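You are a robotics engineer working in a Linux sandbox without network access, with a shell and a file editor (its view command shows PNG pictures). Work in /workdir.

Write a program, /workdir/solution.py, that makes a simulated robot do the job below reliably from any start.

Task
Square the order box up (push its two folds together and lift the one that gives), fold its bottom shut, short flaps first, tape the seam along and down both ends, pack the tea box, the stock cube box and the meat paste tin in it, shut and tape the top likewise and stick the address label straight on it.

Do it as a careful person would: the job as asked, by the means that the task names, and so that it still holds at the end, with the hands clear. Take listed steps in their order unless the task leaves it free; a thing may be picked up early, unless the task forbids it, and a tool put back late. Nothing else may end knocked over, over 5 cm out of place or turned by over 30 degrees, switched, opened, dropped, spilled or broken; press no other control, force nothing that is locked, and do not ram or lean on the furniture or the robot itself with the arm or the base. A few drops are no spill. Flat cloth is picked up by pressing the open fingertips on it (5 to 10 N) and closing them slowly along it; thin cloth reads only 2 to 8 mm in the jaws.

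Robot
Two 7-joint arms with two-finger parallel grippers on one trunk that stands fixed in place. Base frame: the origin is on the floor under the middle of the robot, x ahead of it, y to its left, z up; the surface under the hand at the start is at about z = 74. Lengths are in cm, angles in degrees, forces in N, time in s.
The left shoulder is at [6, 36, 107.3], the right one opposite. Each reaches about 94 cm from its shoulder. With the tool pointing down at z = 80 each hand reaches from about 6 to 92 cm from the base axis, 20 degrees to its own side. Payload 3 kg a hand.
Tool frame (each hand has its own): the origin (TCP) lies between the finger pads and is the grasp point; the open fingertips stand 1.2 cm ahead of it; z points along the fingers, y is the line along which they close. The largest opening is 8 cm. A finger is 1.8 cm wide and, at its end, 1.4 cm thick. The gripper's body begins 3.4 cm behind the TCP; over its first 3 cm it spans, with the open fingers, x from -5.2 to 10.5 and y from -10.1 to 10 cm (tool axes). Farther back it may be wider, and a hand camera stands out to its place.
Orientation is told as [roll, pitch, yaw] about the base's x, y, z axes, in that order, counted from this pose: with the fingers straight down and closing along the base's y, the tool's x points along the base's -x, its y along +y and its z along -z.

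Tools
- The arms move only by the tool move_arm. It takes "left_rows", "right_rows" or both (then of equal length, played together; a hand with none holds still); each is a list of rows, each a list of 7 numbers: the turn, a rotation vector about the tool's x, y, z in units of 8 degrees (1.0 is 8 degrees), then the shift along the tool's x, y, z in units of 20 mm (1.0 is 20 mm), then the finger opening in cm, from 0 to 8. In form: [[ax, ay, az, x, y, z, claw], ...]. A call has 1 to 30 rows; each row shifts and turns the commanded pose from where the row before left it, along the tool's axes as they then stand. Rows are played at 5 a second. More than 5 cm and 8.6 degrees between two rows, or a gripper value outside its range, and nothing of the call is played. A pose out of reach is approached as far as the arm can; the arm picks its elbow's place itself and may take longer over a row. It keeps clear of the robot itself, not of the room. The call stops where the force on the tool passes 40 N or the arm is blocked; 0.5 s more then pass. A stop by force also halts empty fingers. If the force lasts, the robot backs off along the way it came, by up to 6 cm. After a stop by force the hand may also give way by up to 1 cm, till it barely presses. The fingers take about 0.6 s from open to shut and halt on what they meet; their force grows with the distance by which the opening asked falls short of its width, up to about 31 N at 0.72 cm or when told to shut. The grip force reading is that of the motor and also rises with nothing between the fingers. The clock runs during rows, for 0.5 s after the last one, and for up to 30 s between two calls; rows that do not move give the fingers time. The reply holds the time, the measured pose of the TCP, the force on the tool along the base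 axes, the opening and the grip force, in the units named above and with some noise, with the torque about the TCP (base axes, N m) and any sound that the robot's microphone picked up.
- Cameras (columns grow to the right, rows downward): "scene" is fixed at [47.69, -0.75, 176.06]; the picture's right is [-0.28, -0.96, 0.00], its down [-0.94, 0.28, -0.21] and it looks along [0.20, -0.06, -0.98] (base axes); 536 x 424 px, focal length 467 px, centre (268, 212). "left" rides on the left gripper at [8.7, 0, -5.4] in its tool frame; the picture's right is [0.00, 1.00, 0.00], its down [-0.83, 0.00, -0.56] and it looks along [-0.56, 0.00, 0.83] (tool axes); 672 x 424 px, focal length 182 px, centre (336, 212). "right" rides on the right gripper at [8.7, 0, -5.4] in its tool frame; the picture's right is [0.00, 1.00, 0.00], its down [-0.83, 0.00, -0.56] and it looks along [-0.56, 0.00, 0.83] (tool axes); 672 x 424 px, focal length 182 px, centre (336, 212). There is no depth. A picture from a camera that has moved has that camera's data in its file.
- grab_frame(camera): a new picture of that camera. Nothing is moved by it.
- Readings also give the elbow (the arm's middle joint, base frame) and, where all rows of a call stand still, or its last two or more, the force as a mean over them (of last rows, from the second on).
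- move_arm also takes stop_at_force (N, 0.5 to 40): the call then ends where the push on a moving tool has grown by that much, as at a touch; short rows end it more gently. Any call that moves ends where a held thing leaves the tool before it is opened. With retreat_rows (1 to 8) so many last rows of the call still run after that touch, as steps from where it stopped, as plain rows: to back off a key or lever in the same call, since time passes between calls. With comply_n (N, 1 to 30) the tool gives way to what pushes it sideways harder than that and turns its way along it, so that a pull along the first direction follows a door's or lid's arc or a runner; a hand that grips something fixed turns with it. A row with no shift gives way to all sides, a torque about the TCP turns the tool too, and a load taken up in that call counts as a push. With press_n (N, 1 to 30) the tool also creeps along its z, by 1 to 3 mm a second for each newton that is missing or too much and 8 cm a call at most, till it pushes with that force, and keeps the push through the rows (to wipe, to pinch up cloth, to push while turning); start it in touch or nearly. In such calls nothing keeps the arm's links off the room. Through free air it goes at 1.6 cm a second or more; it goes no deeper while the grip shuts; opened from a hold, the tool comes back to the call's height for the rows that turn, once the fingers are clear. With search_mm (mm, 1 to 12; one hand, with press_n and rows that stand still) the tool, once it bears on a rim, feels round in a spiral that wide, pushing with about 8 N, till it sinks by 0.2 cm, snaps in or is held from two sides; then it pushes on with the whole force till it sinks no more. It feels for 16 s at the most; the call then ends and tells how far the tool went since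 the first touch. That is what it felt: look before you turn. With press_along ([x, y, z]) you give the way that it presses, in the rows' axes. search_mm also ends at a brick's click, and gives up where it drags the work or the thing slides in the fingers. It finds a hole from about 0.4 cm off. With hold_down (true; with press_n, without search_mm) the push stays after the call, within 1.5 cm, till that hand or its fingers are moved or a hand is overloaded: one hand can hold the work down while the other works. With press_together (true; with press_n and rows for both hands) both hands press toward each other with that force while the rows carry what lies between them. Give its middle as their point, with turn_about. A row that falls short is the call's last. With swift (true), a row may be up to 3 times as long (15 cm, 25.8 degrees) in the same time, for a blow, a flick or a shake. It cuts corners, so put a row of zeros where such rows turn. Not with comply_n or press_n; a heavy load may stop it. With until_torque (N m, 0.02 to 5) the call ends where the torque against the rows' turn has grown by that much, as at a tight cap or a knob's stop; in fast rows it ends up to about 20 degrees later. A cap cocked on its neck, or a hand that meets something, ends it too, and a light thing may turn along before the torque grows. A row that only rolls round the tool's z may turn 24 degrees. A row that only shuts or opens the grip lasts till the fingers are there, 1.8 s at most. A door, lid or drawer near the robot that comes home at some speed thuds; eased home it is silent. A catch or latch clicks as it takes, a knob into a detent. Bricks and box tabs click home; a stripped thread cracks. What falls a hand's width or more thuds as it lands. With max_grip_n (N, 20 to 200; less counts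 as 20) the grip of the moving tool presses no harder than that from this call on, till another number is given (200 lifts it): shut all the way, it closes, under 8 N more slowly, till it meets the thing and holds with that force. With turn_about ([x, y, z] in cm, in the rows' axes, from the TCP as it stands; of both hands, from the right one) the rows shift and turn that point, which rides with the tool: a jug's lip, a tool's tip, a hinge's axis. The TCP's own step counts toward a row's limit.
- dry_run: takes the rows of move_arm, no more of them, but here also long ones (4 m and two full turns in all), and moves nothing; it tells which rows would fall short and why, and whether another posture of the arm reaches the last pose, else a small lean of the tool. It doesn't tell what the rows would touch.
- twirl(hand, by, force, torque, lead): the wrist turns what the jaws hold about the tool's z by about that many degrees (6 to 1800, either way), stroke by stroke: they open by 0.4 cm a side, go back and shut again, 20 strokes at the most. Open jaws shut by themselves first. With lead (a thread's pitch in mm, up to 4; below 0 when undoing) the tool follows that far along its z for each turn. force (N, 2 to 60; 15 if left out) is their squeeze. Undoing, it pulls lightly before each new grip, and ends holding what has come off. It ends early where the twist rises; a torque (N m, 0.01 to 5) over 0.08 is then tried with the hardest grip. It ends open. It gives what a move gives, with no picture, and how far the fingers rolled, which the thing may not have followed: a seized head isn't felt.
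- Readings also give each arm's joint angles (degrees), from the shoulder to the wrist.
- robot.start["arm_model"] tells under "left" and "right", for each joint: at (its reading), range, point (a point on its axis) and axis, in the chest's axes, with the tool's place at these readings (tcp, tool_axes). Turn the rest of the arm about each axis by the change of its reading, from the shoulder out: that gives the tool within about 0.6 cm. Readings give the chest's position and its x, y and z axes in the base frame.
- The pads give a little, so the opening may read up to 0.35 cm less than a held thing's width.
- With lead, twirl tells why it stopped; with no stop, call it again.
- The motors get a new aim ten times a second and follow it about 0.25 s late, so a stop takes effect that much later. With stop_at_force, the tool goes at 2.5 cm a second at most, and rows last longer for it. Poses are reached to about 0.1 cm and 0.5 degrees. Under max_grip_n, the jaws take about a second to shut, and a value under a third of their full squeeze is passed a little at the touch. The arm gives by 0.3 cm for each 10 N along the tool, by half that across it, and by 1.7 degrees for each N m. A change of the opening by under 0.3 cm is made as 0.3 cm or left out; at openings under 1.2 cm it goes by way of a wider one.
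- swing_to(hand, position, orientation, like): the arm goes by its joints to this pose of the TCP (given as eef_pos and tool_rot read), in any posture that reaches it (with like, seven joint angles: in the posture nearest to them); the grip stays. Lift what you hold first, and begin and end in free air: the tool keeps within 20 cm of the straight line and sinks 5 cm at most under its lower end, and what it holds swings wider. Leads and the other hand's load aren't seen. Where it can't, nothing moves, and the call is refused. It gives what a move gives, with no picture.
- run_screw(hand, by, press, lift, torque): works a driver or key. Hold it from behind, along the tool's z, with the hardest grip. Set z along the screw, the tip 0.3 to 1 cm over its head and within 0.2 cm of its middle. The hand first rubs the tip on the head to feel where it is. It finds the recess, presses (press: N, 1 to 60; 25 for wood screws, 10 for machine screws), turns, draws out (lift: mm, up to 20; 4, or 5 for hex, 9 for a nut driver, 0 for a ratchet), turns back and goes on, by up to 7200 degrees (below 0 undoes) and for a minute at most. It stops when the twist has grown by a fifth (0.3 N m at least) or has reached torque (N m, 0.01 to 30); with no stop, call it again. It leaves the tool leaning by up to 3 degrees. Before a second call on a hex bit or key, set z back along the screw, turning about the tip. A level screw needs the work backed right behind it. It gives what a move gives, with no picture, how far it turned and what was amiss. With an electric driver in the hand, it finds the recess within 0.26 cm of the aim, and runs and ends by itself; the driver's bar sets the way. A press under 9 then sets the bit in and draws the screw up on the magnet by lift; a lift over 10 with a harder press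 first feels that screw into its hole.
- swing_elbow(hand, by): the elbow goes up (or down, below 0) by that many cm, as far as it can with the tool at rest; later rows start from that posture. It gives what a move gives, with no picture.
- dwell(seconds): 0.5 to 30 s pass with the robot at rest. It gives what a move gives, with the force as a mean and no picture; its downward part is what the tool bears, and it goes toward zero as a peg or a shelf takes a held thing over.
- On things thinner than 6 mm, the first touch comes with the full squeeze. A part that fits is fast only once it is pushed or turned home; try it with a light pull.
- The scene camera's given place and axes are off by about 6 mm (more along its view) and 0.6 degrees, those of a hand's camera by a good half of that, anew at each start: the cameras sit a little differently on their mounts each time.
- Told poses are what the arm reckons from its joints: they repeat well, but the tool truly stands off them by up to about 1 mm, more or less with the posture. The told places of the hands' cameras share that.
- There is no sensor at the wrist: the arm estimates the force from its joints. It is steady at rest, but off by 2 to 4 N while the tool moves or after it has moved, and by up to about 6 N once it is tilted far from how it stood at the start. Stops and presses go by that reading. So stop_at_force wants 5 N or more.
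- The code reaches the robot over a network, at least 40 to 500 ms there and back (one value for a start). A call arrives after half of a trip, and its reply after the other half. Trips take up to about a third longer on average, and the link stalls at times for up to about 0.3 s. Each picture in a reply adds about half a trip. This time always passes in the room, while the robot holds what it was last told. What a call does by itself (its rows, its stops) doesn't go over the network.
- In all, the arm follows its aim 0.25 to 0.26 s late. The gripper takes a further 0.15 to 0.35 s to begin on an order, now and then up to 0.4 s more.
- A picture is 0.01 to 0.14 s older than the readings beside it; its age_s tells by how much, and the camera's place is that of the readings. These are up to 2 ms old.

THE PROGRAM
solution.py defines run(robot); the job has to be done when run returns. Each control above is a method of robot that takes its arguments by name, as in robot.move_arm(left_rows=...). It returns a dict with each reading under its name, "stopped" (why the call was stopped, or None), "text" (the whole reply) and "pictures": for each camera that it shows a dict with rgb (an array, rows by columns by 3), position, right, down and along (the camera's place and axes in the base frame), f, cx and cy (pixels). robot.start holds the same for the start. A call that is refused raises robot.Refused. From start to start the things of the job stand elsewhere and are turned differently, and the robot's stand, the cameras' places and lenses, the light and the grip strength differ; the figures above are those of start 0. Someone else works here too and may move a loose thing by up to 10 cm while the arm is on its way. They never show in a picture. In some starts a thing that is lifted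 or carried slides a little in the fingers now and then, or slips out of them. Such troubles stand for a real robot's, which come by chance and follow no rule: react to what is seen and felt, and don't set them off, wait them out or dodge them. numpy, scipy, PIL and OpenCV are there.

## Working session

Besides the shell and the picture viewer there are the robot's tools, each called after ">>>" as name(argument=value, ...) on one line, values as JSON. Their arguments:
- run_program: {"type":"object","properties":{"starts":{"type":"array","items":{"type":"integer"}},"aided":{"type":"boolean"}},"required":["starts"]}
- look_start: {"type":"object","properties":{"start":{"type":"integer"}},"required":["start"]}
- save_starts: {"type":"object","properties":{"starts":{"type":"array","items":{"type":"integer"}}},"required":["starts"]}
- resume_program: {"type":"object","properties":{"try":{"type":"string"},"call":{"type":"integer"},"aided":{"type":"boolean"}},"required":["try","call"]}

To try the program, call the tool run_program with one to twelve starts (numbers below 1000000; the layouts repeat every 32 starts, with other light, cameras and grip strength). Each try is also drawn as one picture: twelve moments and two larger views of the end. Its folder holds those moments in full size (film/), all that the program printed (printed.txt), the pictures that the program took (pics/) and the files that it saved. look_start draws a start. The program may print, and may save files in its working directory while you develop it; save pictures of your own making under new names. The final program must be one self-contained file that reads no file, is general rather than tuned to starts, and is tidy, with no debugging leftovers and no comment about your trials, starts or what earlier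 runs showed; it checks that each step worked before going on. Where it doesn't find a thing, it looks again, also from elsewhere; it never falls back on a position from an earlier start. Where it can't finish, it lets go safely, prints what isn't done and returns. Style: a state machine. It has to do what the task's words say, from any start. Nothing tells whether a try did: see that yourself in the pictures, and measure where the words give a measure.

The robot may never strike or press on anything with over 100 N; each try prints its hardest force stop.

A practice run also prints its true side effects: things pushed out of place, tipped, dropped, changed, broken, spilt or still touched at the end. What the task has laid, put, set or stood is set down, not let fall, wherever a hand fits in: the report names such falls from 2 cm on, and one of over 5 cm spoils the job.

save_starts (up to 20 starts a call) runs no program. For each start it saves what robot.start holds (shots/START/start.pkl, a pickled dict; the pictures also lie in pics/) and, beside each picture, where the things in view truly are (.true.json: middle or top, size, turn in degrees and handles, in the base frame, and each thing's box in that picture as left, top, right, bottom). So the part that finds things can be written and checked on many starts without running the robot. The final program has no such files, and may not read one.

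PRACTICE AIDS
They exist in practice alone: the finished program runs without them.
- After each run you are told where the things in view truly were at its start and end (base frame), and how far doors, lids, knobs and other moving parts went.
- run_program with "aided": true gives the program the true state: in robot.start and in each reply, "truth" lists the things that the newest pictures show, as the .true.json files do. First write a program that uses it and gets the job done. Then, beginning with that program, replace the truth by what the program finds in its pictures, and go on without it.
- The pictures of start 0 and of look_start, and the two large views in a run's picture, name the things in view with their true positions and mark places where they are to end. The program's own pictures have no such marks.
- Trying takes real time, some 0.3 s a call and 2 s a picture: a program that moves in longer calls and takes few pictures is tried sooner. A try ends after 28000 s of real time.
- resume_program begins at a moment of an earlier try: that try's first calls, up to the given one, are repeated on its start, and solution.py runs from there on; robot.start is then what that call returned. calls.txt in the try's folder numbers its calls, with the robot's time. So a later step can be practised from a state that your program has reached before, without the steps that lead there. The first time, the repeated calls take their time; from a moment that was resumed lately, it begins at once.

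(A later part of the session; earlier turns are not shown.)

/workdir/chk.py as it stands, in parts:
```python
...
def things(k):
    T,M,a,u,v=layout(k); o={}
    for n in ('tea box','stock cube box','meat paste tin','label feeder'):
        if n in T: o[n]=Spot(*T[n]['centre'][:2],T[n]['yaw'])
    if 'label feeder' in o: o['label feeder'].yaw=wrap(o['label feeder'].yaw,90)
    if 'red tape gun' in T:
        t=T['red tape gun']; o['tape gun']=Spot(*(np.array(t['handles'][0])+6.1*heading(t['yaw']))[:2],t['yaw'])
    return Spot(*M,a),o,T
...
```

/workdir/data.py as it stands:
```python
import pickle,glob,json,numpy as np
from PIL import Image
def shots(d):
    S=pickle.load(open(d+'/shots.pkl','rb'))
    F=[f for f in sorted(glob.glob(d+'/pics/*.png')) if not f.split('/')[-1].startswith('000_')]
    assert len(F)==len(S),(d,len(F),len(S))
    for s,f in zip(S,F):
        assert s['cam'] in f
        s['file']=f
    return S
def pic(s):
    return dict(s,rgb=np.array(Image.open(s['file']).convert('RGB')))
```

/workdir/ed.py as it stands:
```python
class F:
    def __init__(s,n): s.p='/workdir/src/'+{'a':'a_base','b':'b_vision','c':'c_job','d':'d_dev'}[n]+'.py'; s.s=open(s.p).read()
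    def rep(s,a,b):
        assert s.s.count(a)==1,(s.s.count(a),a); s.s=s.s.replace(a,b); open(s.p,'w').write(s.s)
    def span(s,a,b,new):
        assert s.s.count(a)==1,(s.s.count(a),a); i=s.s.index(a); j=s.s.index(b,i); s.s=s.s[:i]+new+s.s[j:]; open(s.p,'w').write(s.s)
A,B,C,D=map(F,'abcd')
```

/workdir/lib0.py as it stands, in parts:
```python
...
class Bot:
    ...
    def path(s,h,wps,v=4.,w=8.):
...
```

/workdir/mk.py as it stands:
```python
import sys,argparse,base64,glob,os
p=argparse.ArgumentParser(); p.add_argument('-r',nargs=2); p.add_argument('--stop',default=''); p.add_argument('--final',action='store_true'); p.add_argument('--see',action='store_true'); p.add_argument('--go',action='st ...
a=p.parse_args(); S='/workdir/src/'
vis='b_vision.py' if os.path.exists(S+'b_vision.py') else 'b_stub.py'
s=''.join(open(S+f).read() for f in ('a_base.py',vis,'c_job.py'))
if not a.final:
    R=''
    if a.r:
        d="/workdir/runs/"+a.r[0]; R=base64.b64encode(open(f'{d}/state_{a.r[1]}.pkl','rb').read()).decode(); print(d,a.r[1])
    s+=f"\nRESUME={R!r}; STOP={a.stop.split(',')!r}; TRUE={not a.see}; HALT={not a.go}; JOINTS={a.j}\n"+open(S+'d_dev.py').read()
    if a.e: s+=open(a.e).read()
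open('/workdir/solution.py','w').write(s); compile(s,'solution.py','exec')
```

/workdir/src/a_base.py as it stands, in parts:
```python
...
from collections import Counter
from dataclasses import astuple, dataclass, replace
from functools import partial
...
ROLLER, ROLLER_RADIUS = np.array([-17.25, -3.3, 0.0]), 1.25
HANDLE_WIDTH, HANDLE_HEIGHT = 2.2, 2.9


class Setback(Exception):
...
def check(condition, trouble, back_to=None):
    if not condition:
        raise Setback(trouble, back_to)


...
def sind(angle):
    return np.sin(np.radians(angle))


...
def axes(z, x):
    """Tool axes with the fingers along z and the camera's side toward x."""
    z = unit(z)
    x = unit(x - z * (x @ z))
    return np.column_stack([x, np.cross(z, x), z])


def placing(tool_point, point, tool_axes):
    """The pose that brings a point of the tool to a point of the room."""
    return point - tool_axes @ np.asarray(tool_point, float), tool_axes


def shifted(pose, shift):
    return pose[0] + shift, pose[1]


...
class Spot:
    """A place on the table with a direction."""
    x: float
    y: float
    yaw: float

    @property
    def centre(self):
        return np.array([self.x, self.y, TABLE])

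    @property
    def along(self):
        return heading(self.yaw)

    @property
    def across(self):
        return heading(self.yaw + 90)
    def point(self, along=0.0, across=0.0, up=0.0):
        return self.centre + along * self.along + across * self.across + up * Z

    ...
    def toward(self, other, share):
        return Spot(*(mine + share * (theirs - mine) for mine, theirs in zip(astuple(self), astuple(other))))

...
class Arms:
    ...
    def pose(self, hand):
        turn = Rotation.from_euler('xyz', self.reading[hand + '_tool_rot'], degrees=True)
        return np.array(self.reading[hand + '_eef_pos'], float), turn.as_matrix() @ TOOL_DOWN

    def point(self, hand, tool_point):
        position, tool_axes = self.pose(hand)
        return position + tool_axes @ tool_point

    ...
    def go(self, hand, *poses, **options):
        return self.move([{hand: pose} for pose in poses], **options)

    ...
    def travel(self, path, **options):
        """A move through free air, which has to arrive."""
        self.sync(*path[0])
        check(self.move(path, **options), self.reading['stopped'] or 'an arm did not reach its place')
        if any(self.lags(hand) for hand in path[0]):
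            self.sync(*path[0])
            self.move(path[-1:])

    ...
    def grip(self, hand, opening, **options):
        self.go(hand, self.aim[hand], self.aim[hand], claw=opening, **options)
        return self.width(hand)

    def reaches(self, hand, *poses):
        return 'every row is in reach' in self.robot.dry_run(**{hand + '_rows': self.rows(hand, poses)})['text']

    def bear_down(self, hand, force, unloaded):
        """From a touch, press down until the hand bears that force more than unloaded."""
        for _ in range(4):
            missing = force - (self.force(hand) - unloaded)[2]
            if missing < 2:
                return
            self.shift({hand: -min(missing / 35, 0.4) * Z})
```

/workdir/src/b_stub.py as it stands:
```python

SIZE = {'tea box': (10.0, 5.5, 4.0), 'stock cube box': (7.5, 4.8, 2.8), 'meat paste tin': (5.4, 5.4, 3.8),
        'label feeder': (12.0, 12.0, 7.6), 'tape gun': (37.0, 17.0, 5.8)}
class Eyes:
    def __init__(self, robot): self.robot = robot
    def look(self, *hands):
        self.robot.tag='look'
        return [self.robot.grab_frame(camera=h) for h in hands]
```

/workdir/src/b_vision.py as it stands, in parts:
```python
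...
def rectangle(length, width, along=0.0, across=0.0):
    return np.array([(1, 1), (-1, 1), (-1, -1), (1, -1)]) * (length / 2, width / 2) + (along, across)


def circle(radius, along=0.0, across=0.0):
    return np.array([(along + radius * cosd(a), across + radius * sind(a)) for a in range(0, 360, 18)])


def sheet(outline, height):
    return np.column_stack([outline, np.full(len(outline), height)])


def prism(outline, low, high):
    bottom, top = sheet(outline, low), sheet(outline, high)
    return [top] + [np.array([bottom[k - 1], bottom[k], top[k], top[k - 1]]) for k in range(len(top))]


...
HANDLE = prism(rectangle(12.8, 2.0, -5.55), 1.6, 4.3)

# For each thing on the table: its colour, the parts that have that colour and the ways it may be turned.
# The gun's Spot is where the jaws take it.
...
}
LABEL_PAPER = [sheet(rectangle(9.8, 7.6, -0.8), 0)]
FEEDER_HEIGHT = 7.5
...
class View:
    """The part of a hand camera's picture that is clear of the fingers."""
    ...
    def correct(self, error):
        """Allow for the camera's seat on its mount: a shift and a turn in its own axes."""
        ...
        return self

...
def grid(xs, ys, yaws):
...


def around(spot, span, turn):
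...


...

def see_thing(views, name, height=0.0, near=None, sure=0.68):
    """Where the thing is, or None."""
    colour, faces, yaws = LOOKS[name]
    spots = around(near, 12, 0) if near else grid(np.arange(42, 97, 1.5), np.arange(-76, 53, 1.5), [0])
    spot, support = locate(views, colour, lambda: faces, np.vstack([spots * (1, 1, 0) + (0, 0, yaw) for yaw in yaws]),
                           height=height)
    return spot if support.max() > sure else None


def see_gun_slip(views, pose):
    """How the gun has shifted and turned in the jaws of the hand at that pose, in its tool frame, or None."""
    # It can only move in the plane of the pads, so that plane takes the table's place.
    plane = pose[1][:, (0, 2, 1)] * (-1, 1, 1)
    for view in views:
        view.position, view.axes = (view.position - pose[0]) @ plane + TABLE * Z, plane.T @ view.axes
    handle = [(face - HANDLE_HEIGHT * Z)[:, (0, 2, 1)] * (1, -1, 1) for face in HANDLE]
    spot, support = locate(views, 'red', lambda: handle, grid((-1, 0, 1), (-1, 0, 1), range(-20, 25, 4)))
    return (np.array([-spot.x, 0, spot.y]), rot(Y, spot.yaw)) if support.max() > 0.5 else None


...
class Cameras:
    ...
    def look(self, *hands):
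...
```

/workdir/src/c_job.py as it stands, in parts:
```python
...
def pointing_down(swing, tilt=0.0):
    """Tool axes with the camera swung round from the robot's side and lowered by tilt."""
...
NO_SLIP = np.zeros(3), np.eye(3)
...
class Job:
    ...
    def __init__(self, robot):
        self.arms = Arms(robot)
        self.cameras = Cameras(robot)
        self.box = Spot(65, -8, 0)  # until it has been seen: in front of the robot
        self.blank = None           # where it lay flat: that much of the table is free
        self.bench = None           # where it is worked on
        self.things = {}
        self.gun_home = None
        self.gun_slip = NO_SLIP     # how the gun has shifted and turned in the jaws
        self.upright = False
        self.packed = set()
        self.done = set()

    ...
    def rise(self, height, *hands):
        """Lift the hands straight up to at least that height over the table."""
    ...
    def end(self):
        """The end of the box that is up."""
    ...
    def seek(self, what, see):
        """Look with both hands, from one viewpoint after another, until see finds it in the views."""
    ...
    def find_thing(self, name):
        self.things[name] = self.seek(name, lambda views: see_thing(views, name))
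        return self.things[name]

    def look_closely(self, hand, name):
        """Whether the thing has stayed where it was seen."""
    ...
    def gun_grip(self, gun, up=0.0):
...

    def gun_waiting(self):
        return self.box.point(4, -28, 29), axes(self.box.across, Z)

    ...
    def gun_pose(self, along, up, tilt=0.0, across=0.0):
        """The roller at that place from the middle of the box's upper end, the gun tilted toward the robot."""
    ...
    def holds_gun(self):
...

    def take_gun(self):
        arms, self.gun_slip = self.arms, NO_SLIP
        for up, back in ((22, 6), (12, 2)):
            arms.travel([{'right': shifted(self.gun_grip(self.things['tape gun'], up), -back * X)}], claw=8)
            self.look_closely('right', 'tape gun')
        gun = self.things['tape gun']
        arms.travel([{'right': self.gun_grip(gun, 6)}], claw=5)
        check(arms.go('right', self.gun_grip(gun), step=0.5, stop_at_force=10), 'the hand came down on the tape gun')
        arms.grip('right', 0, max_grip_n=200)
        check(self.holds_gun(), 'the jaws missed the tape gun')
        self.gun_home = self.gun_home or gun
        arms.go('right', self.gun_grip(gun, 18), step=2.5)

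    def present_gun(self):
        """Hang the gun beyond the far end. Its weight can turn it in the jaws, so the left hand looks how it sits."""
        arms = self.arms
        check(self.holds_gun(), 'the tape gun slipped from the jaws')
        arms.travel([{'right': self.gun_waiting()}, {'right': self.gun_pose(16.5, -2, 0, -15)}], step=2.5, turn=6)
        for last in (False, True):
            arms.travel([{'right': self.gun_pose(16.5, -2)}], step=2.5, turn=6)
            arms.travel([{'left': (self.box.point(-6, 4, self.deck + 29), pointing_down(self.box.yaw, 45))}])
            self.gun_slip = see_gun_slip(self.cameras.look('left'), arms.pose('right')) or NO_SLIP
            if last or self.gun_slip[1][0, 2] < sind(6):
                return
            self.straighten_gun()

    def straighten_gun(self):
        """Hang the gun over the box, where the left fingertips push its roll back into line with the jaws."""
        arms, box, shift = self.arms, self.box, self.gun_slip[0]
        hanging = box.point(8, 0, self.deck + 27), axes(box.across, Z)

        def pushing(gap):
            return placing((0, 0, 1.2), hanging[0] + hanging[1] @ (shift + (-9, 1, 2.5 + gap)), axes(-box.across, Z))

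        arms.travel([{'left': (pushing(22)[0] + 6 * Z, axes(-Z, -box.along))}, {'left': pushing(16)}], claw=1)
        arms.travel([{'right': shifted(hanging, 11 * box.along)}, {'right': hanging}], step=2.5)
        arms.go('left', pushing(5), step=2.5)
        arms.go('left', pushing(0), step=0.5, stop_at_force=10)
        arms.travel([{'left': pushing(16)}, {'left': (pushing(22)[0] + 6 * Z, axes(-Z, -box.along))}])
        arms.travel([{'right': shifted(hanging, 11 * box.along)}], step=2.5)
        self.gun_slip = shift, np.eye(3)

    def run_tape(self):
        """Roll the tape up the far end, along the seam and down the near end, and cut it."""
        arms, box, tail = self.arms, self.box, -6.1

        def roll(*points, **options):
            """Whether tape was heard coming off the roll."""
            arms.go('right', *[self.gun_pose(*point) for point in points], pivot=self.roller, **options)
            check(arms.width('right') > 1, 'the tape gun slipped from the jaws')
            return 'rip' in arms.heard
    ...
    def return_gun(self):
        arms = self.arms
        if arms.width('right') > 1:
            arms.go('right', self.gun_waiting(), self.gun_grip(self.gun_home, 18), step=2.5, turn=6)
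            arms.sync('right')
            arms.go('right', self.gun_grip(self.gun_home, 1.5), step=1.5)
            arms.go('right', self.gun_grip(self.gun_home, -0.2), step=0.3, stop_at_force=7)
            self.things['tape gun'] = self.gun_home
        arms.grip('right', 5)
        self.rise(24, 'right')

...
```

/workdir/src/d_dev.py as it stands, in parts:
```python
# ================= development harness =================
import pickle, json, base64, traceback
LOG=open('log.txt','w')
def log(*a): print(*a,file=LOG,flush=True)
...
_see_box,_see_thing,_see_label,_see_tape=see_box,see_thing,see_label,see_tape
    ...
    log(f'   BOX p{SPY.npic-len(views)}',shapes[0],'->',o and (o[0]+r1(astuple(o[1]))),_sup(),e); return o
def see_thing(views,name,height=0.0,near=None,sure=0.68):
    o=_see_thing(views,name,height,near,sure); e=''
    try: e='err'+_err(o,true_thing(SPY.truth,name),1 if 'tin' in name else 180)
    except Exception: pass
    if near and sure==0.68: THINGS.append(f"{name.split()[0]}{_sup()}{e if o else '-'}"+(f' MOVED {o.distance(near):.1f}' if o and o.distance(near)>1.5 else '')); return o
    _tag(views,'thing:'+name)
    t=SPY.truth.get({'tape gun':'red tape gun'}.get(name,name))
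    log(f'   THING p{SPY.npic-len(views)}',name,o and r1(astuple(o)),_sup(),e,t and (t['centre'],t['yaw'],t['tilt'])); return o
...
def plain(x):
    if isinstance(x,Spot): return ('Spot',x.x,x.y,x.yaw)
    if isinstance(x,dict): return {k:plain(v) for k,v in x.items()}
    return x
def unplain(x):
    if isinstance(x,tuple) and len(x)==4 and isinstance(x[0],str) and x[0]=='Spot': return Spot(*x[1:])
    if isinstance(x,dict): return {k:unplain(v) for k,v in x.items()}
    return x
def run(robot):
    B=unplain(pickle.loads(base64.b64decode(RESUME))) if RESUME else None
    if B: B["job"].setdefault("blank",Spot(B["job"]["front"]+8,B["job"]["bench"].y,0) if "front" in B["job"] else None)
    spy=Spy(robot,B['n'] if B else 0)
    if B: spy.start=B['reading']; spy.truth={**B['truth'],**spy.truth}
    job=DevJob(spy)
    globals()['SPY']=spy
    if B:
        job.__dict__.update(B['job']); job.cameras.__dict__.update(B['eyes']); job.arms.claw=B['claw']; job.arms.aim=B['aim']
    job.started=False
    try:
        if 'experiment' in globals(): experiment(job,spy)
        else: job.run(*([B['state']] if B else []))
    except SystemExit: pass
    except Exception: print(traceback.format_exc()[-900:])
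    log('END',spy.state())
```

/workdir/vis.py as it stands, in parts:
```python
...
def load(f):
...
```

View /workdir/v/a.png

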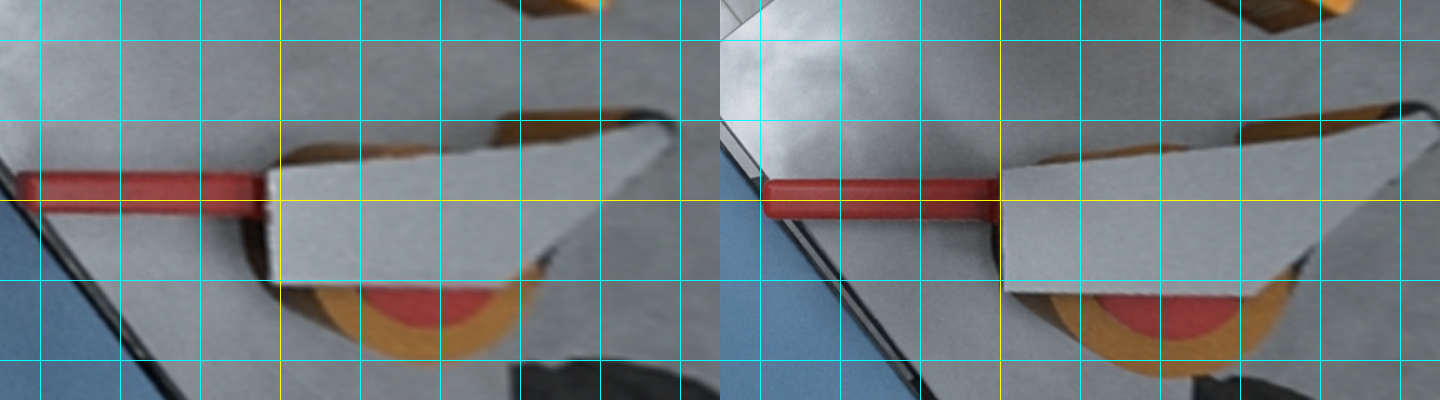

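```bash
cd /workdir; cat > /tmp/e1.py <<'E'
import sys; sys.path.insert(0,'/workdir')
from ed import *
A.rep('''    yaw: float

    @property
    def centre''','''    yaw: float
    fallen: bool = False  # what is there lies on another side than it should

    @property
    def centre''')
A.rep('''        return Spot(*(mine + share * (theirs - mine) for mine, theirs in zip(astuple(self), astuple(other))))''',
'''        return Spot(*np.array([1 - share, share]) @ [(spot.x, spot.y, spot.yaw) for spot in (self, other)])''')
A.rep("from dataclasses import astuple, dataclass, replace","from dataclasses import dataclass, replace")
A.span("    def reaches(self","    def bear_down","")
D.rep("import pickle, json, base64, traceback","import pickle, json, base64, traceback\ndef astuple(s): return (s.x,s.y,s.yaw)+((1,) if s.fallen else ())")
D.rep("return ('Spot',x.x,x.y,x.yaw)","return ('Spot',x.x,x.y,x.yaw,x.fallen)")
D.rep("len(x)==4 and","len(x) in(4,5) and")
B.span("# For each thing on the table: its colour","LABEL_PAPER",'''# For each thing on the table: its colour, the parts that have that colour and the ways it is turned at first.
# The gun's Spot is where the jaws take it.
LOOKS = {
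    'tea box': ('green', prism(rectangle(10.0, 5.5), 0, 4.0), range(0, 180, 20)),
    'stock cube box': ('orange', prism(rectangle(7.5, 4.8), 0, 2.8), range(0, 180, 20)),
    'meat paste tin': ('gold', [sheet(circle(2.7), 3.8)], [0]),
    'tape gun': ('red', HANDLE + [sheet(circle(3.6, 6.85, 2.75), 5.4)], range(-48, 49, 8)),
    'label feeder': ('dark', prism(rectangle(11.0, 12.0), 0, 7.3), range(-36, 37, 18)),
}
# The same for things that have fallen on another side, with all the ways they can be turned.
FALLEN_LOOKS = {
    'tea box': ('green', prism(rectangle(10.0, 4.0), 0, 5.5), range(0, 180, 20)),
    'stock cube box': ('orange', prism(rectangle(7.5, 2.8), 0, 4.8), range(0, 180, 20)),
    'tape gun': ('red', prism(rectangle(11.6, 2.0, -6.15), 1.6, 4.3) + [sheet(circle(3.6, 6.85, -2.75)[12:19], 5.2)],
                 range(-120, 240, 8)),
}
''')
B.span("def see_thing(views","def see_gun_slip",'''def see_thing(views, name, height=0.0, near=None, sure=0.68, anyhow=False):
    """Where the thing is, or None. With anyhow it may have fallen, else it lies as it did."""
    def attempt(fallen):
        colour, faces, yaws = (FALLEN_LOOKS if fallen else LOOKS)[name]
        if anyhow:
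            yaws = FALLEN_LOOKS[name][2]
        elif near and name == 'tape gun':
            yaws = near.yaw + np.array(yaws)
        places = around(near, 12, 0) if near else grid(np.arange(42, 97, 1.5), np.arange(-76, 53, 1.5), [0])
        spots = np.vstack([places * (1, 1, 0) + (0, 0, yaw) for yaw in yaws])
        spot, support = locate(views, colour, lambda: faces, spots, height=height)
        return replace(spot, fallen=fallen), support.max()

    anyhow = anyhow and name in FALLEN_LOOKS
    spot, support = max(map(attempt, (False, True) if anyhow else (bool(near and near.fallen),)),
                        key=lambda found: found[1] - 0.05 * found[0].fallen)
    return spot if support > sure else None


''')
D.rep('''def see_thing(views,name,height=0.0,near=None,sure=0.68):
    o=_see_thing(views,name,height,near,sure); e=\'\'''','''def see_thing(views,name,height=0.0,near=None,sure=0.68,anyhow=False):
    o=_see_thing(views,name,height,near,sure,anyhow); e=\'\'''')
C.rep("self.seek(name, lambda views: see_thing(views, name))","self.seek(name, partial(see_thing, name=name, anyhow=name in self.handled))")
C.rep('''        self.things = {}
''','''        self.things = {}
        self.handled = set()        # the things that have been in the jaws
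''')
C.span("    def take_gun(self)","    def run_tape",'''    def take_gun(self):
        arms, self.gun_slip = self.arms, NO_SLIP
        for up, back in ((22, 6), (12, 2)):
            gun = self.things['tape gun']
            above = gun.point(-back, 0, HANDLE_HEIGHT + up)
            arms.travel([{'right': (above, pointing_down(gun.yaw * share))} for share in ((0.5, 1) if up > 12 else (1,))],
                        claw=8)
            self.look_closely('right', 'tape gun')
        gun = self.things['tape gun']
        if gun.fallen:
            self.gun_slip = -PLATE_OVERHANG * X, np.eye(3)
        arms.travel([{'right': self.gun_grip(gun, 6)}], claw=5)
        check(arms.go('right', self.gun_grip(gun), step=0.5, stop_at_force=10), 'the hand came down on the tape gun')
        arms.grip('right', 0, max_grip_n=200)
        check(self.holds_gun(), 'the jaws missed the tape gun')
        self.handled.add('tape gun')
        self.gun_home = self.gun_home or gun
        arms.go('right', *self.gun_way(gun)[:-1], step=2.5)

    def gun_way(self, gun):
        """From the gun's place on the table to where it hangs beside the box."""
        return ([self.gun_grip(replace(gun, yaw=yaw), 18) for yaw in (gun.yaw, gun.yaw / 2)]
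                + [(self.box.point(4, -28, 29), axes(self.box.across, Z))])

    def present_gun(self):
        """Hang the gun beyond the far end. Its weight can turn it in the jaws, so the left hand looks how it sits."""
        arms, gun = self.arms, self.things['tape gun']
        check(self.holds_gun(), 'the tape gun slipped from the jaws')
        arms.travel([{'right': self.gun_way(gun)[-1]}], step=2.5, turn=6)
        if gun.fallen:
            self.right_gun(turn_over=True)
        else:
            arms.travel([{'right': self.gun_pose(16.5, -2, 0, -15)}], step=2.5, turn=6)
        for last in (False, True):
            arms.travel([{'right': self.gun_pose(16.5, -2)}], step=2.5, turn=6)
            arms.travel([{'left': (self.box.point(-6, 4, self.deck + 29), pointing_down(self.box.yaw, 45))}])
            self.gun_slip = see_gun_slip(self.cameras.look('left'), arms.pose('right')) or NO_SLIP
            if last or self.gun_slip[1][0, 2] < sind(6):
                return
            self.right_gun()

    def right_gun(self, turn_over=False):
        """Hang the gun to the left of the box, where the left fingertips push it back into line with the jaws."""
        arms, box, shift = self.arms, self.box, self.gun_slip[0]
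        hanging = box.point(0, 19, 36), axes(box.across, Z)
        high = shifted(hanging, (self.deck - 7) * Z)
        aside = box.point(0, 42, 36), pointing_down(box.yaw)

        def pushing(gap):
            return placing((0, 0, 1.2), hanging[0] + hanging[1] @ (shift + (-9, 0, 2.5 + gap)), axes(-box.across, Z))

        arms.travel([{'left': aside}, {'left': pushing(13)}], claw=1)
        self.rise(self.deck + 29, 'right')
        arms.travel([{'right': high}, {'right': hanging}], step=2.5)
        arms.go('left', pushing(6), step=2.5)
        arms.go('left', pushing(0), step=0.5, stop_at_force=10)
        arms.travel([{'left': pushing(13)}, {'left': aside}])
        self.gun_slip = shift, np.eye(3)
        if turn_over:
            self.turn_gun_over(hanging)
            arms.travel([{'left': aside}])
        arms.travel([{'right': high}, {'right': self.gun_pose(16.5, 11.5)}], step=2.5)

    def turn_gun_over(self, hanging):
        """The left hand takes the end of the handle and turns the hanging gun half round; the right one takes it back."""
        arms, box = self.arms, self.box

        def at_end(up, swing=-90, across=0.0):
            return hanging[0] + (10 - PLATE_OVERHANG + up) * Z + across * box.across, pointing_down(box.yaw + swing)

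        def hand_over(giver, taker):
            check(abs(arms.grip(taker, 0, max_grip_n=200) - HANDLE_WIDTH) < 0.4, 'the jaws missed the tape gun')
            arms.grip(giver, 6)

        arms.travel([{'left': at_end(6, across=14)}, {'left': at_end(6)}], claw=6)
        check(arms.go('left', at_end(0), step=0.5, stop_at_force=10), 'the hand came down on the tape gun')
        hand_over('right', 'left')
        arms.go('right', shifted(hanging, -14 * box.across), step=2)
        arms.go('left', at_end(0, 0), at_end(0, 90), turn=5)
        hanging = shifted(hanging, -PLATE_OVERHANG * Z)
        arms.go('right', shifted(hanging, -14 * box.across), shifted(hanging, -5 * box.across), hanging, step=1.5)
        hand_over('left', 'right')
        arms.go('left', at_end(6, 90), at_end(6, 90, 14), step=2)
        self.gun_slip = NO_SLIP

''')
C.span("    def gun_waiting(self)","    @property\n    def roller","")
C.rep('''            arms.go('right', self.gun_waiting(), self.gun_grip(self.gun_home, 18), step=2.5, turn=6)''',
'''            arms.go('right', *self.gun_way(self.gun_home)[::-1], step=2.5, turn=6)''')
A.rep("HANDLE_WIDTH, HANDLE_HEIGHT = 2.2, 2.9\n","HANDLE_WIDTH, HANDLE_HEIGHT = 2.2, 2.9\nPLATE_OVERHANG = 2.4  # when the gun lies on its other side, its plate covers that much more of the handle\n")
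D.rep('''    if B: B["job"].setdefault("blank",Spot(B["job"]["front"]+8,B["job"]["bench"].y,0) if "front" in B["job"] else None)''','''    if B: B["job"].setdefault("handled",{'tape gun'} if B["job"]["gun_home"] else set())''')
E
python /tmp/e1.py; cat > tgun.py <<'E'
import sys,pickle,time,numpy as np
from data import *
exec(open('src/a_base.py').read()+open('src/b_vision.py').read())
_l=locate
def locate(*a,**k):
    o=_l(*a,**k); print('  ',np.round([o[0].x,o[0].y,o[0].yaw],1),np.round(o[1],2),end=''); return o
for a in sys.argv[2:]:
    d,*I=a.split(':'); S=shots('runs/'+d); E=pickle.load(open(f'runs/{d}/errors.pkl','rb'))
    V=[View(S[int(i)]['cam'],pic(S[int(i)])).correct(E[S[int(i)]['cam']]) for i in I]; t=time.time()
    print(a,end=''); o=see_thing(V,sys.argv[1],anyhow=True); print(' ->',o and o.fallen,round(time.time()-t,1))
E
python tgun.py 'tape gun' 067_start7:36:37 067_start7:42:43 067_start7:44:45 067_start7:46:47 067_start7:50 067_start7:51; grep -h "THING.*tape gun" runs/067_start{0,4}/log.txt | cut -c1-100
```

```text
067_start7:36:37   [ 70.9 -59.8  -9.5] [0.98 0.98]   [ 59.5 -58.4 174.2] [0.75 0.64] -> False 3.5
067_start7:42:43   [  59.6  -73.2 -127.1] [0.56 0.47]   [ 67.  -64.4  47.4] [0.79 0.73] -> True 3.9
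067_start7:44:45   [  59.7  -73.2 -128.2] [0.   0.52]   [ 66.8 -64.5  49.9] [0.   0.71] -> True 3.6
067_start7:46:47   [  59.4  -72.9 -130.3] [0.73 0.54]   [ 67.2 -64.1  47. ] [0.91 0.7 ] -> True 3.4
067_start7:50   [ 66.5 -64.9  50.9] [0.59]   [ 66.6 -64.6  52.3] [0.91] -> True 1.5
067_start7:51   [ 59.7 -73.5 232. ] [0.78]   [ 66.6 -64.7  52.3] [0.87] -> True 1.6
   THING p20 tape gun [67.9,-58.3,12.9] [0.98,0.98] err[-0.0,0.0,-0.1] ([70.8, -55.9, 76.9], 13.0, 0
   THING p36 tape gun [67.9,-58.3,12.9] [0.99,0.98] err[-0.0,-0.0,-0.1] ([70.8, -55.9, 76.9], 13.0, 
   THING p40 tape gun [68.0,-58.3,12.8] [1.0] err[0.1,0.0,-0.2] ([70.8, -55.9, 76.9], 13.0, 0)
   THING p41 tape gun [67.9,-58.3,12.7] [0.89] err[-0.1,0.0,-0.3] ([70.8, -55.9, 76.9], 13.0, 0)
   THING p80 tape gun [67.8,-58.5,12.6] [0.99,0.98] err[-0.1,-0.0,-0.4] ([70.6, -56.0, 76.9], 13.0, 
   THING p84 tape gun [67.9,-58.4,12.6] [1.0] err[0.0,0.0,-0.4] ([70.6, -56.0, 76.9], 13.0, 0)
   THING p85 tape gun [67.8,-58.4,12.7] [0.88] err[-0.1,0.0,-0.3] ([70.6, -56.0, 76.9], 13.0, 0)
   THING p20 tape gun [61.6,-59.4,-5.1] [0.97,0.98] err[0.3,-0.1,-0.1] ([64.8, -57.7, 76.9], -5.0, 0
   THING p36 tape gun [61.6,-59.4,-5.0] [0.97,0.98] err[0.3,-0.2,0.0] ([64.8, -57.7, 76.9], -5.0, 0)
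   THING p40 tape gun [61.7,-59.1,-4.7] [0.99] err[0.3,0.1,0.3] ([64.8, -57.7, 76.9], -5.0, 0)
   THING p41 tape gun [61.5,-59.1,-4.8] [0.91] err[0.1,0.2,0.2] ([64.8, -57.7, 76.9], -5.0, 0)
   THING p80 tape gun [61.7,-59.4,-5.0] [0.97,0.98] err[0.3,-0.2,0.0] ([64.8, -57.6, 76.9], -5.0, 0)
   THING p84 tape gun [61.8,-59.0,-4.5] [0.99] err[0.3,0.1,0.5] ([64.8, -57.6, 76.9], -5.0, 0)
   THING p85 tape gun [61.6,-59.0,-4.6] [0.88] err[0.1,0.2,0.4] ([64.8, -57.6, 76.9], -5.0, 0)
```

```bash
cd /workdir; sed -i 's/range(-120, 240, 8)/range(-144, 216, 8)/' src/b_vision.py; python mk.py -r 067_start7 117 --stop turn_upright -j --see
```

```text
/workdir/runs/067_start7 117
```

>>> resume_program(try="067_start7", call=117, aided=true)

```text
start 7: the program ran to its end; ended at 430 s after 76 calls; force stops 0; side effects: none; picture: runs/074_start7/film.png
truly, at the start (base frame, cm): tea box middle [72.1, 8.7, 76.0], turned -6.0 degrees; order box inside top [65.7, -9.7, 82.8], turned -83.0 degrees; stock cube box middle [66.3, -42.8, 75.4], turned 24.0 degrees; meat paste tin middle [55.2, -36.8, 75.9], turned -89.0 degrees; address label middle [86.1, 17.7, 81.5], turned -82.0 degrees; order box back bottom flap middle [63.0, -27.2, 75.2], turned to 0.0 degrees (shut 90.0, open 0.0); order box left bottom flap middle [60.8, -6.8, 74.9], turned to 0.0 degrees (shut 90.0, open 0.0); order box front bottom flap middle [60.9, -10.3, 74.2], turned to 0.0 degrees (shut 90.0, open 0.0); order box left wall middle [69.7, -5.6, 74.9], turned to 2.0 degrees (shut 90.0, open 0.0); order box back wall middle [72.4, -26.0, 75.2], turned to 178.0 degrees (shut 90.0, open 0.0); order box left top flap middle [78.6, -4.5, 74.9], turned to 0.0 degrees (shut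 90.0, open 0.0)
truly, at the end (base frame, cm): order box middle [60.1, -22.3, 87.6], turned -11.0 degrees; tea box middle [72.2, 8.8, 76.0], turned -4.0 degrees; order box inside top [61.8, -13.8, 92.1], turned -11.0 degrees; stock cube box middle [66.3, -42.8, 75.4], turned 24.0 degrees; meat paste tin middle [55.2, -36.8, 75.9], turned -89.0 degrees; address label middle [86.1, 17.7, 81.5], turned -82.0 degrees; order box front bottom flap middle [60.9, -18.1, 92.7], turned to 90.3 degrees (shut 90.0, open 0.0); order box left bottom flap middle [54.3, -12.5, 92.2], turned to 91.5 degrees (shut 90.0, open 0.0); order box back bottom flap middle [63.2, -9.6, 92.7], turned to 90.4 degrees (shut 90.0, open 0.0); order box left wall middle [50.1, -11.5, 87.6], turned to 87.7 degrees (shut 90.0, open 0.0); order box back wall middle [64.1, -5.4, 87.6], turned to 92.3 degrees (shut 90.0, open 0.0); order box right bottom flap middle [69.9, -15.2, 91.7], turned to 98.8 degrees (shut 90.0, open 0.0); order box front top flap middle [60.1, -22.3, 78.3], turned to 0.7 degrees (shut 90.0, open 0.0); order box left top flap middle [50.1, -11.5, 78.7], turned to 0.0 degrees (shut 90.0, open 0.0); order box back top flap middle [64.1, -5.5, 78.3], turned to 0.7 degrees (shut 90.0, open 0.0); order box right wall middle [74.0, -16.2, 87.6], turned to 87.7 degrees (shut 90.0, open 0.0)
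truly, parts that move: order box back bottom flap turns from 90 (shut) to 0 (open) degrees: 0 at the start, 0 to 90.5 on the way, 90.4 at the end; order box left bottom flap turns from 90 (shut) to 0 (open) degrees: 0 at the start, 0 to 155.5 on the way, 91.5 at the end; order box front bottom flap turns from 90 (shut) to 0 (open) degrees: 0 at the start, 0 to 90.3 on the way, 90.3 at the end; order box left wall turns from 90 (shut) to 0 (open) degrees: 2 at the start, 2 to 132 on the way, 87.7 at the end; order box back wall turns from 90 (shut) to 0 (open) degrees: 178 at the start, 48 to 178 on the way, 92.3 at the end; order box left top flap turns from 90 (shut) to 0 (open) degrees: 0 at the start, 0 to 0 on the way, 0 at the end; order box back top flap turns from 90 (shut) to 0 (open) degrees: 0 at the start, 0 to 0.8 on the way, 0.7 at the end; order box front top flap turns from 90 (shut) to 0 (open) degrees: 0 at the start, -0.1 to 1.3 on the way, 0.7 at the end
```

```bash
cd /workdir; cat runs/074_start7/log.txt | sed 's/\[-\?[0-9.]*,-\?[0-9.]*,-\?[0-9.]*\] q/ q/g' | cut -c1-230 | head -60
```

```text
== tape call 117 t229
118 t232 l[49.1,8.2,39.0] F[-2,0,0] w7.99 q[2,-20,32,133,-1,47,34] r[49.0,-35.9,39.0] F[1,-2,-1] w7.99 q[-20,-36,19,148,16,46,-12]  
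   THING p0 tape gun [67.0,-64.4,47.6,1.0] [0.54,0.47][0.68,0.71] err[0.7,-0.0,-4.4] ([69.9, -63.4, 76.7], 52.0, 176)
121 t238 l[49.0,8.1,38.9] F[-1,0,1] w7.99 q[2,-20,32,133,-1,46,34] r[49.0,-35.9,39.0] F[1,-1,0] w7.99 q[-20,-35,19,148,16,47,-12]  
   things tea[1.0,0.0]err[0.2,-0.1,-0.4] stock[0.44,0.9]err[0.2,-0.1,-4.0] meat[0.35,1.0]err[-0.0,0.0,0.0] tape[0.79,0.67]err[1.1,0.0,-4.5] label[1.0,0.46]err[0.0,0.5,89.1]
   BOX p2 long flaps ajar -> long flaps ajar[62.0,-13.8,-13.2] [0.88,0.55][0.56,0.44][0.67,0.43] err[0.3,-0.2,-0.6] bbf46 fbf45 lbf92 lw88 rbf99 ([59.6, -22.0, 87.6], -13.0, 90)
124 t245 r[63.2,-68.5,25.0] F[0,0,0] w7.99 q[-34,23,5,99,-2,58,-76]  
   THING p4 tape gun [66.6,-64.8,52.3,1.0] [0.93] err[0.1,0.0,0.3] ([69.9, -63.4, 76.7], 52.0, 176)
126 t247 r[65.4,-66.2,15.0] F[-2,0,0] w7.99 q[-34,33,7,100,-5,48,-76]  
   THING p5 tape gun [66.6,-64.7,52.6,1.0] [0.9] err[0.1,0.1,0.6] ([69.9, -63.4, 76.7], 52.0, 176)
128 t249 r[65.1,-66.8,8.8] F[0,-2,1] w5.00 q[-33,39,6,100,-6,42,-76]  
129 t252 r[65.1,-66.8,2.9] F[1,-1,2] w5.00 q[-33,46,6,98,-7,37,-76]  
130 t254 r[65.1,-66.8,2.8] F[1,-1,3] w2.18 g30 q[-33,46,6,98,-7,36,-76]  
131 t257 r[64.4,-65.9,20.8] F[1,-3,-6] w2.18 g30 q[-30,26,3,101,-2,53,-52]  
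132 t263 r[59.6,-42.0,28.9] F[-5,2,-6] w2.18 g30 q[-35,21,6,119,76,99,39]  
133 t269 l[70.1,21.0,24.5] F[0,0,4] w1.00 q[-24,48,24,86,64,94,51]  
134 t271 r[59.6,-42.0,47.9] F[-4,2,-5] w2.18 g30 q[-36,4,5,115,81,104,59]  
135 t276 r[66.2,4.7,36.1] F[-5,2,-3] w2.18 g30 q[-4,24,33,107,108,53,42]  
136 t279 l[68.5,14.2,24.5] F[1,1,3] w1.00 q[-20,46,27,92,67,87,49]  
137 t282 l[67.2,8.6,24.5] F[0,4,2] w0.96 q[-17,45,29,94,70,82,48]  
138 t286 l[71.6,27.0,35.9] F[1,0,1] w1.00 q[-6,20,16,88,-6,73,-2]  
139 t291 l[66.2,4.7,49.6] F[1,0,0] w5.99 q[9,30,30,56,-14,97,-69]  
140 t295 l[66.3,4.6,43.7] F[0,0,0] w5.99 q[3,27,34,71,-14,86,-68]  
141 t297 l[66.3,4.6,43.7] F[0,0,0] w2.18 g30 q[3,27,34,70,-14,87,-68]  
142 t298 r[66.3,4.6,36.1] F[-4,1,1] w5.99 q[-4,24,33,107,108,53,42]  
143 t301 r[63.1,-9.0,36.1] F[-5,2,-1] w5.99 q[-16,11,28,123,104,69,43]  
144 t308 l[66.2,4.6,43.7] F[1,0,-1] w2.18 g30 q[18,24,13,71,-5,86,77]  
145 t310 l[66.2,4.6,43.7] F[0,0,-1] w2.18 g30 q[21,24,9,70,-4,86,106]  
146 t314 r[66.3,4.7,33.7] F[-5,-2,-1] w5.99 q[-4,27,32,107,109,54,39]  
147 t316 r[66.3,4.7,33.7] F[-6,0,0] w2.18 g30 q[-4,26,32,107,109,54,39]  
148 t318 l[66.3,4.6,43.7] F[-1,0,0] w5.99 q[21,24,9,70,-4,86,106]  
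149 t321 l[69.5,18.2,47.3] F[0,-1,0] w5.99 q[12,20,5,71,-2,89,93]  
150 t324 l[71.6,27.0,36.0] F[-1,0,0] w5.99 q[-1,20,11,88,-4,72,-3]  
151 t329 r[81.3,-18.3,47.7] F[-4,3,-2] w2.18 g30 q[-15,33,21,78,85,71,70]  
152 t331 r[81.3,-18.4,34.1] F[-5,1,-5] w2.18 g29 q[-16,41,21,83,86,71,57]  
153 t334 l[57.2,-8.6,48.0] F[-1,-2,0] w5.99 q[19,3,26,107,-40,36,57]  
   SLIP p6 ('[-0.2,0.0,-0.6]', np.float64(-0.2)) [0.79] true [-0.1,0.0,-0.6] -0.3
155 t336 l[54.5,-12.1,30.3] F[-2,0,2] w7.99 q[18,18,31,107,-36,41,57]  
156 t339 l[54.5,-12.2,20.8] F[-4,1,12] w7.92 q[23,26,24,110,-47,32,67]  
157 t340 l[54.5,-12.2,20.4] F[-3,0,12] w7.88 q[23,27,24,109,-47,32,67]  
158 t342 l[54.6,-12.2,20.3] F[-4,0,15] w7.84 q[23,27,24,109,-47,31,68]  
159 t343 l[54.5,-12.2,20.3] F[-5,0,19] w7.84 q[23,27,24,109,-48,31,68]  
160 t344 l[54.5,-12.2,20.3] F[-3,0,21] w7.84 q[23,27,24,110,-48,31,68]  
161 t346 r[80.0,-17.4,30.2] F[-5,1,-1] w2.18 g30 q[-16,42,21,86,87,70,52]  
162 t351 r[77.6,-17.0,35.7] F[-3,1,-6] w2.22 g30 q[-17,34,23,93,88,70,53]  heard: rip, rip
163 t354 r[74.0,-16.1,38.1] F[-3,0,-3] w2.18 g30 q[-19,26,24,101,91,71,44]  heard: rip
164 t356 r[74.0,-16.2,37.8] F[-4,2,-4] w2.18 g30 q[-19,26,24,101,91,71,43] TOUCH 
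165 t360 r[65.2,-13.8,37.6] F[-2,1,4] w2.18 g30 q[-21,12,26,120,98,73,26]  heard: rip
166 t364 l[60.2,11.1,28.1] F[0,0,0] w7.99 q[-4,12,30,112,-7,56,16]  
167 t370 l[65.8,-6.3,21.5] F[1,-1,1] w5.99 q[-4,44,38,92,41,47,72]  
168 t371 l[65.8,-6.3,20.3] F[1,-1,8] w5.99 q[-3,45,37,92,41,46,72]  
169 t372 l[65.8,-6.3,20.2] F[1,-2,14] w5.99 q[-3,45,37,92,41,47,72]  
170 t374 l[65.9,-6.3,20.2] F[1,-1,17] w5.99 q[-3,45,37,92,41,47,71]  
171 t375 l[65.9,-6.2,20.2] F[2,-1,19] w5.99 q[-4,46,39,92,40,46,72]  
172 t380 r[49.8,-10.2,37.7] F[-2,0,0] w2.18 g30 q[-17,-14,28,148,111,79,24]  heard: rip, rip, rip, rip
173 t384 r[34.4,-6.6,26.8] F[-1,0,3] w2.18 g30 q[-13,-23,42,172,131,85,-49]  heard: rip
174 t387 r[32.6,-6.2,25.2] F[-4,1,-3] w2.18 g30 q[4,-16,26,173,131,81,-55]  
175 t388 r[32.8,-6.2,25.2] F[-4,1,-4] w2.18 g30 q[3,-16,26,173,131,81,-55]  
176 t391 r[32.9,-6.4,19.6] F[-11,3,-2] w2.18 g30 q[0,1,24,169,127,84,-71]  heard: rip
177 t394 r[38.7,-7.7,27.3] F[-9,2,-5] w2.22 g30 q[0,-13,20,166,122,80,-23]  
```

```bash
cd /workdir; cat runs/074_start7/log.txt | sed 's/\[-\?[0-9.]*,-\?[0-9.]*,-\?[0-9.]*\] q/ q/g' | cut -c1-230 | tail -n +61; grep -n -B14 -A3 "44\.\|stopped in row" runs/067_start16/log.txt | sed -n 1,5p >/dev/null; grep -n "^== pack\|SETBACK" runs/067_start16/log.txt | head -20
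```

```text
178 t396 r[39.9,-8.0,28.2] F[-7,4,-4] w2.22 g30 q[-1,-13,20,164,120,79,-16]  
179 t397 r[41.0,-8.3,28.8] F[-8,2,-4] w2.22 g30 q[-1,-12,19,162,119,79,-11]  heard: snap
180 t399 r[36.2,-7.2,28.7] F[-4,3,-4] w2.22 g30 q[4,-20,21,170,125,78,-11]  
181 t403 r[38.2,-32.3,36.9] F[-5,2,-3] w2.22 g30 q[-20,-26,-14,162,72,99,31]  
182 t410 r[69.9,-58.8,22.1] F[1,1,-4] w2.18 g31 q[-4,32,-20,92,15,62,-21]  
183 t411 r[70.4,-59.6,21.7] F[-1,-1,-4] w2.18 g30 q[-2,31,-21,94,13,56,-18]  
184 t414 r[70.6,-59.4,3.7] F[1,-1,-2] w2.18 g30 q[-6,49,-15,92,18,41,-21]  
185 t417 r[70.6,-59.4,2.5] F[-1,-1,-3] w2.18 g31 q[-7,50,-15,92,18,40,-21] TOUCH 
186 t418 r[70.6,-59.4,2.5] F[-1,-2,-1] w5.00 q[-7,50,-15,91,18,41,-21]  
187 t420 r[70.6,-59.4,23.9] F[2,0,-2] w5.00 q[-4,30,-19,91,11,60,-17]  
188 t423 l[66.0,-6.3,30.8] F[0,-1,2] w5.99 q[-5,36,39,90,40,53,80]  
== inspect_tape call 188 t423
189 t426 l[48.9,8.2,39.0] F[-1,0,1] w7.99 q[-3,-21,36,133,2,47,32] r[48.9,-35.9,39.1] F[0,0,0] w7.99 q[8,-34,-8,148,-7,46,5]  
   things tea[1.0,0.0]err[0.2,-0.1,-0.4] stock[0.44,0.87]err[0.1,-0.1,-0.8] meat[0.3,1.0]err[-0.0,0.0,0.0] tape[0.98,1.0]err[0.4,-0.3,-0.2] label[1.0,0.66]err[0.0,0.5,89.6]
   BOX p7 shut -> shut[62.3,-13.9,-12.6] [0.8,0.67][0.84,0.56] err[0.4,0.1,-1.4] bbf90 fbf90 lbf92 lw88 rbf99 ([60.1, -22.3, 87.6], -11.0, 90)
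   TAPE p9 True
== turn_upright call 193 t426
END bbf90 fbf90 lbf92 lw88 rbf99 ([60.1, -22.3, 87.6], -11.0, 90)
34:SETBACK the blank jammed
143:SETBACK the tape did not take on the far end
228:== pack call 236 t449
238:== pack call 246 t472
248:SETBACK the hand came down on the stock cube box
252:== pack call 259 t489
262:SETBACK the hand came down on the stock cube box
266:== pack call 272 t505
276:SETBACK the hand came down on the stock cube box
280:== pack call 285 t520
290:SETBACK the hand came down on the stock cube box
294:== pack call 298 t537
304:SETBACK the hand came down on the stock cube box
308:== pack call 311 t554
318:SETBACK the hand came down on the stock cube box
```

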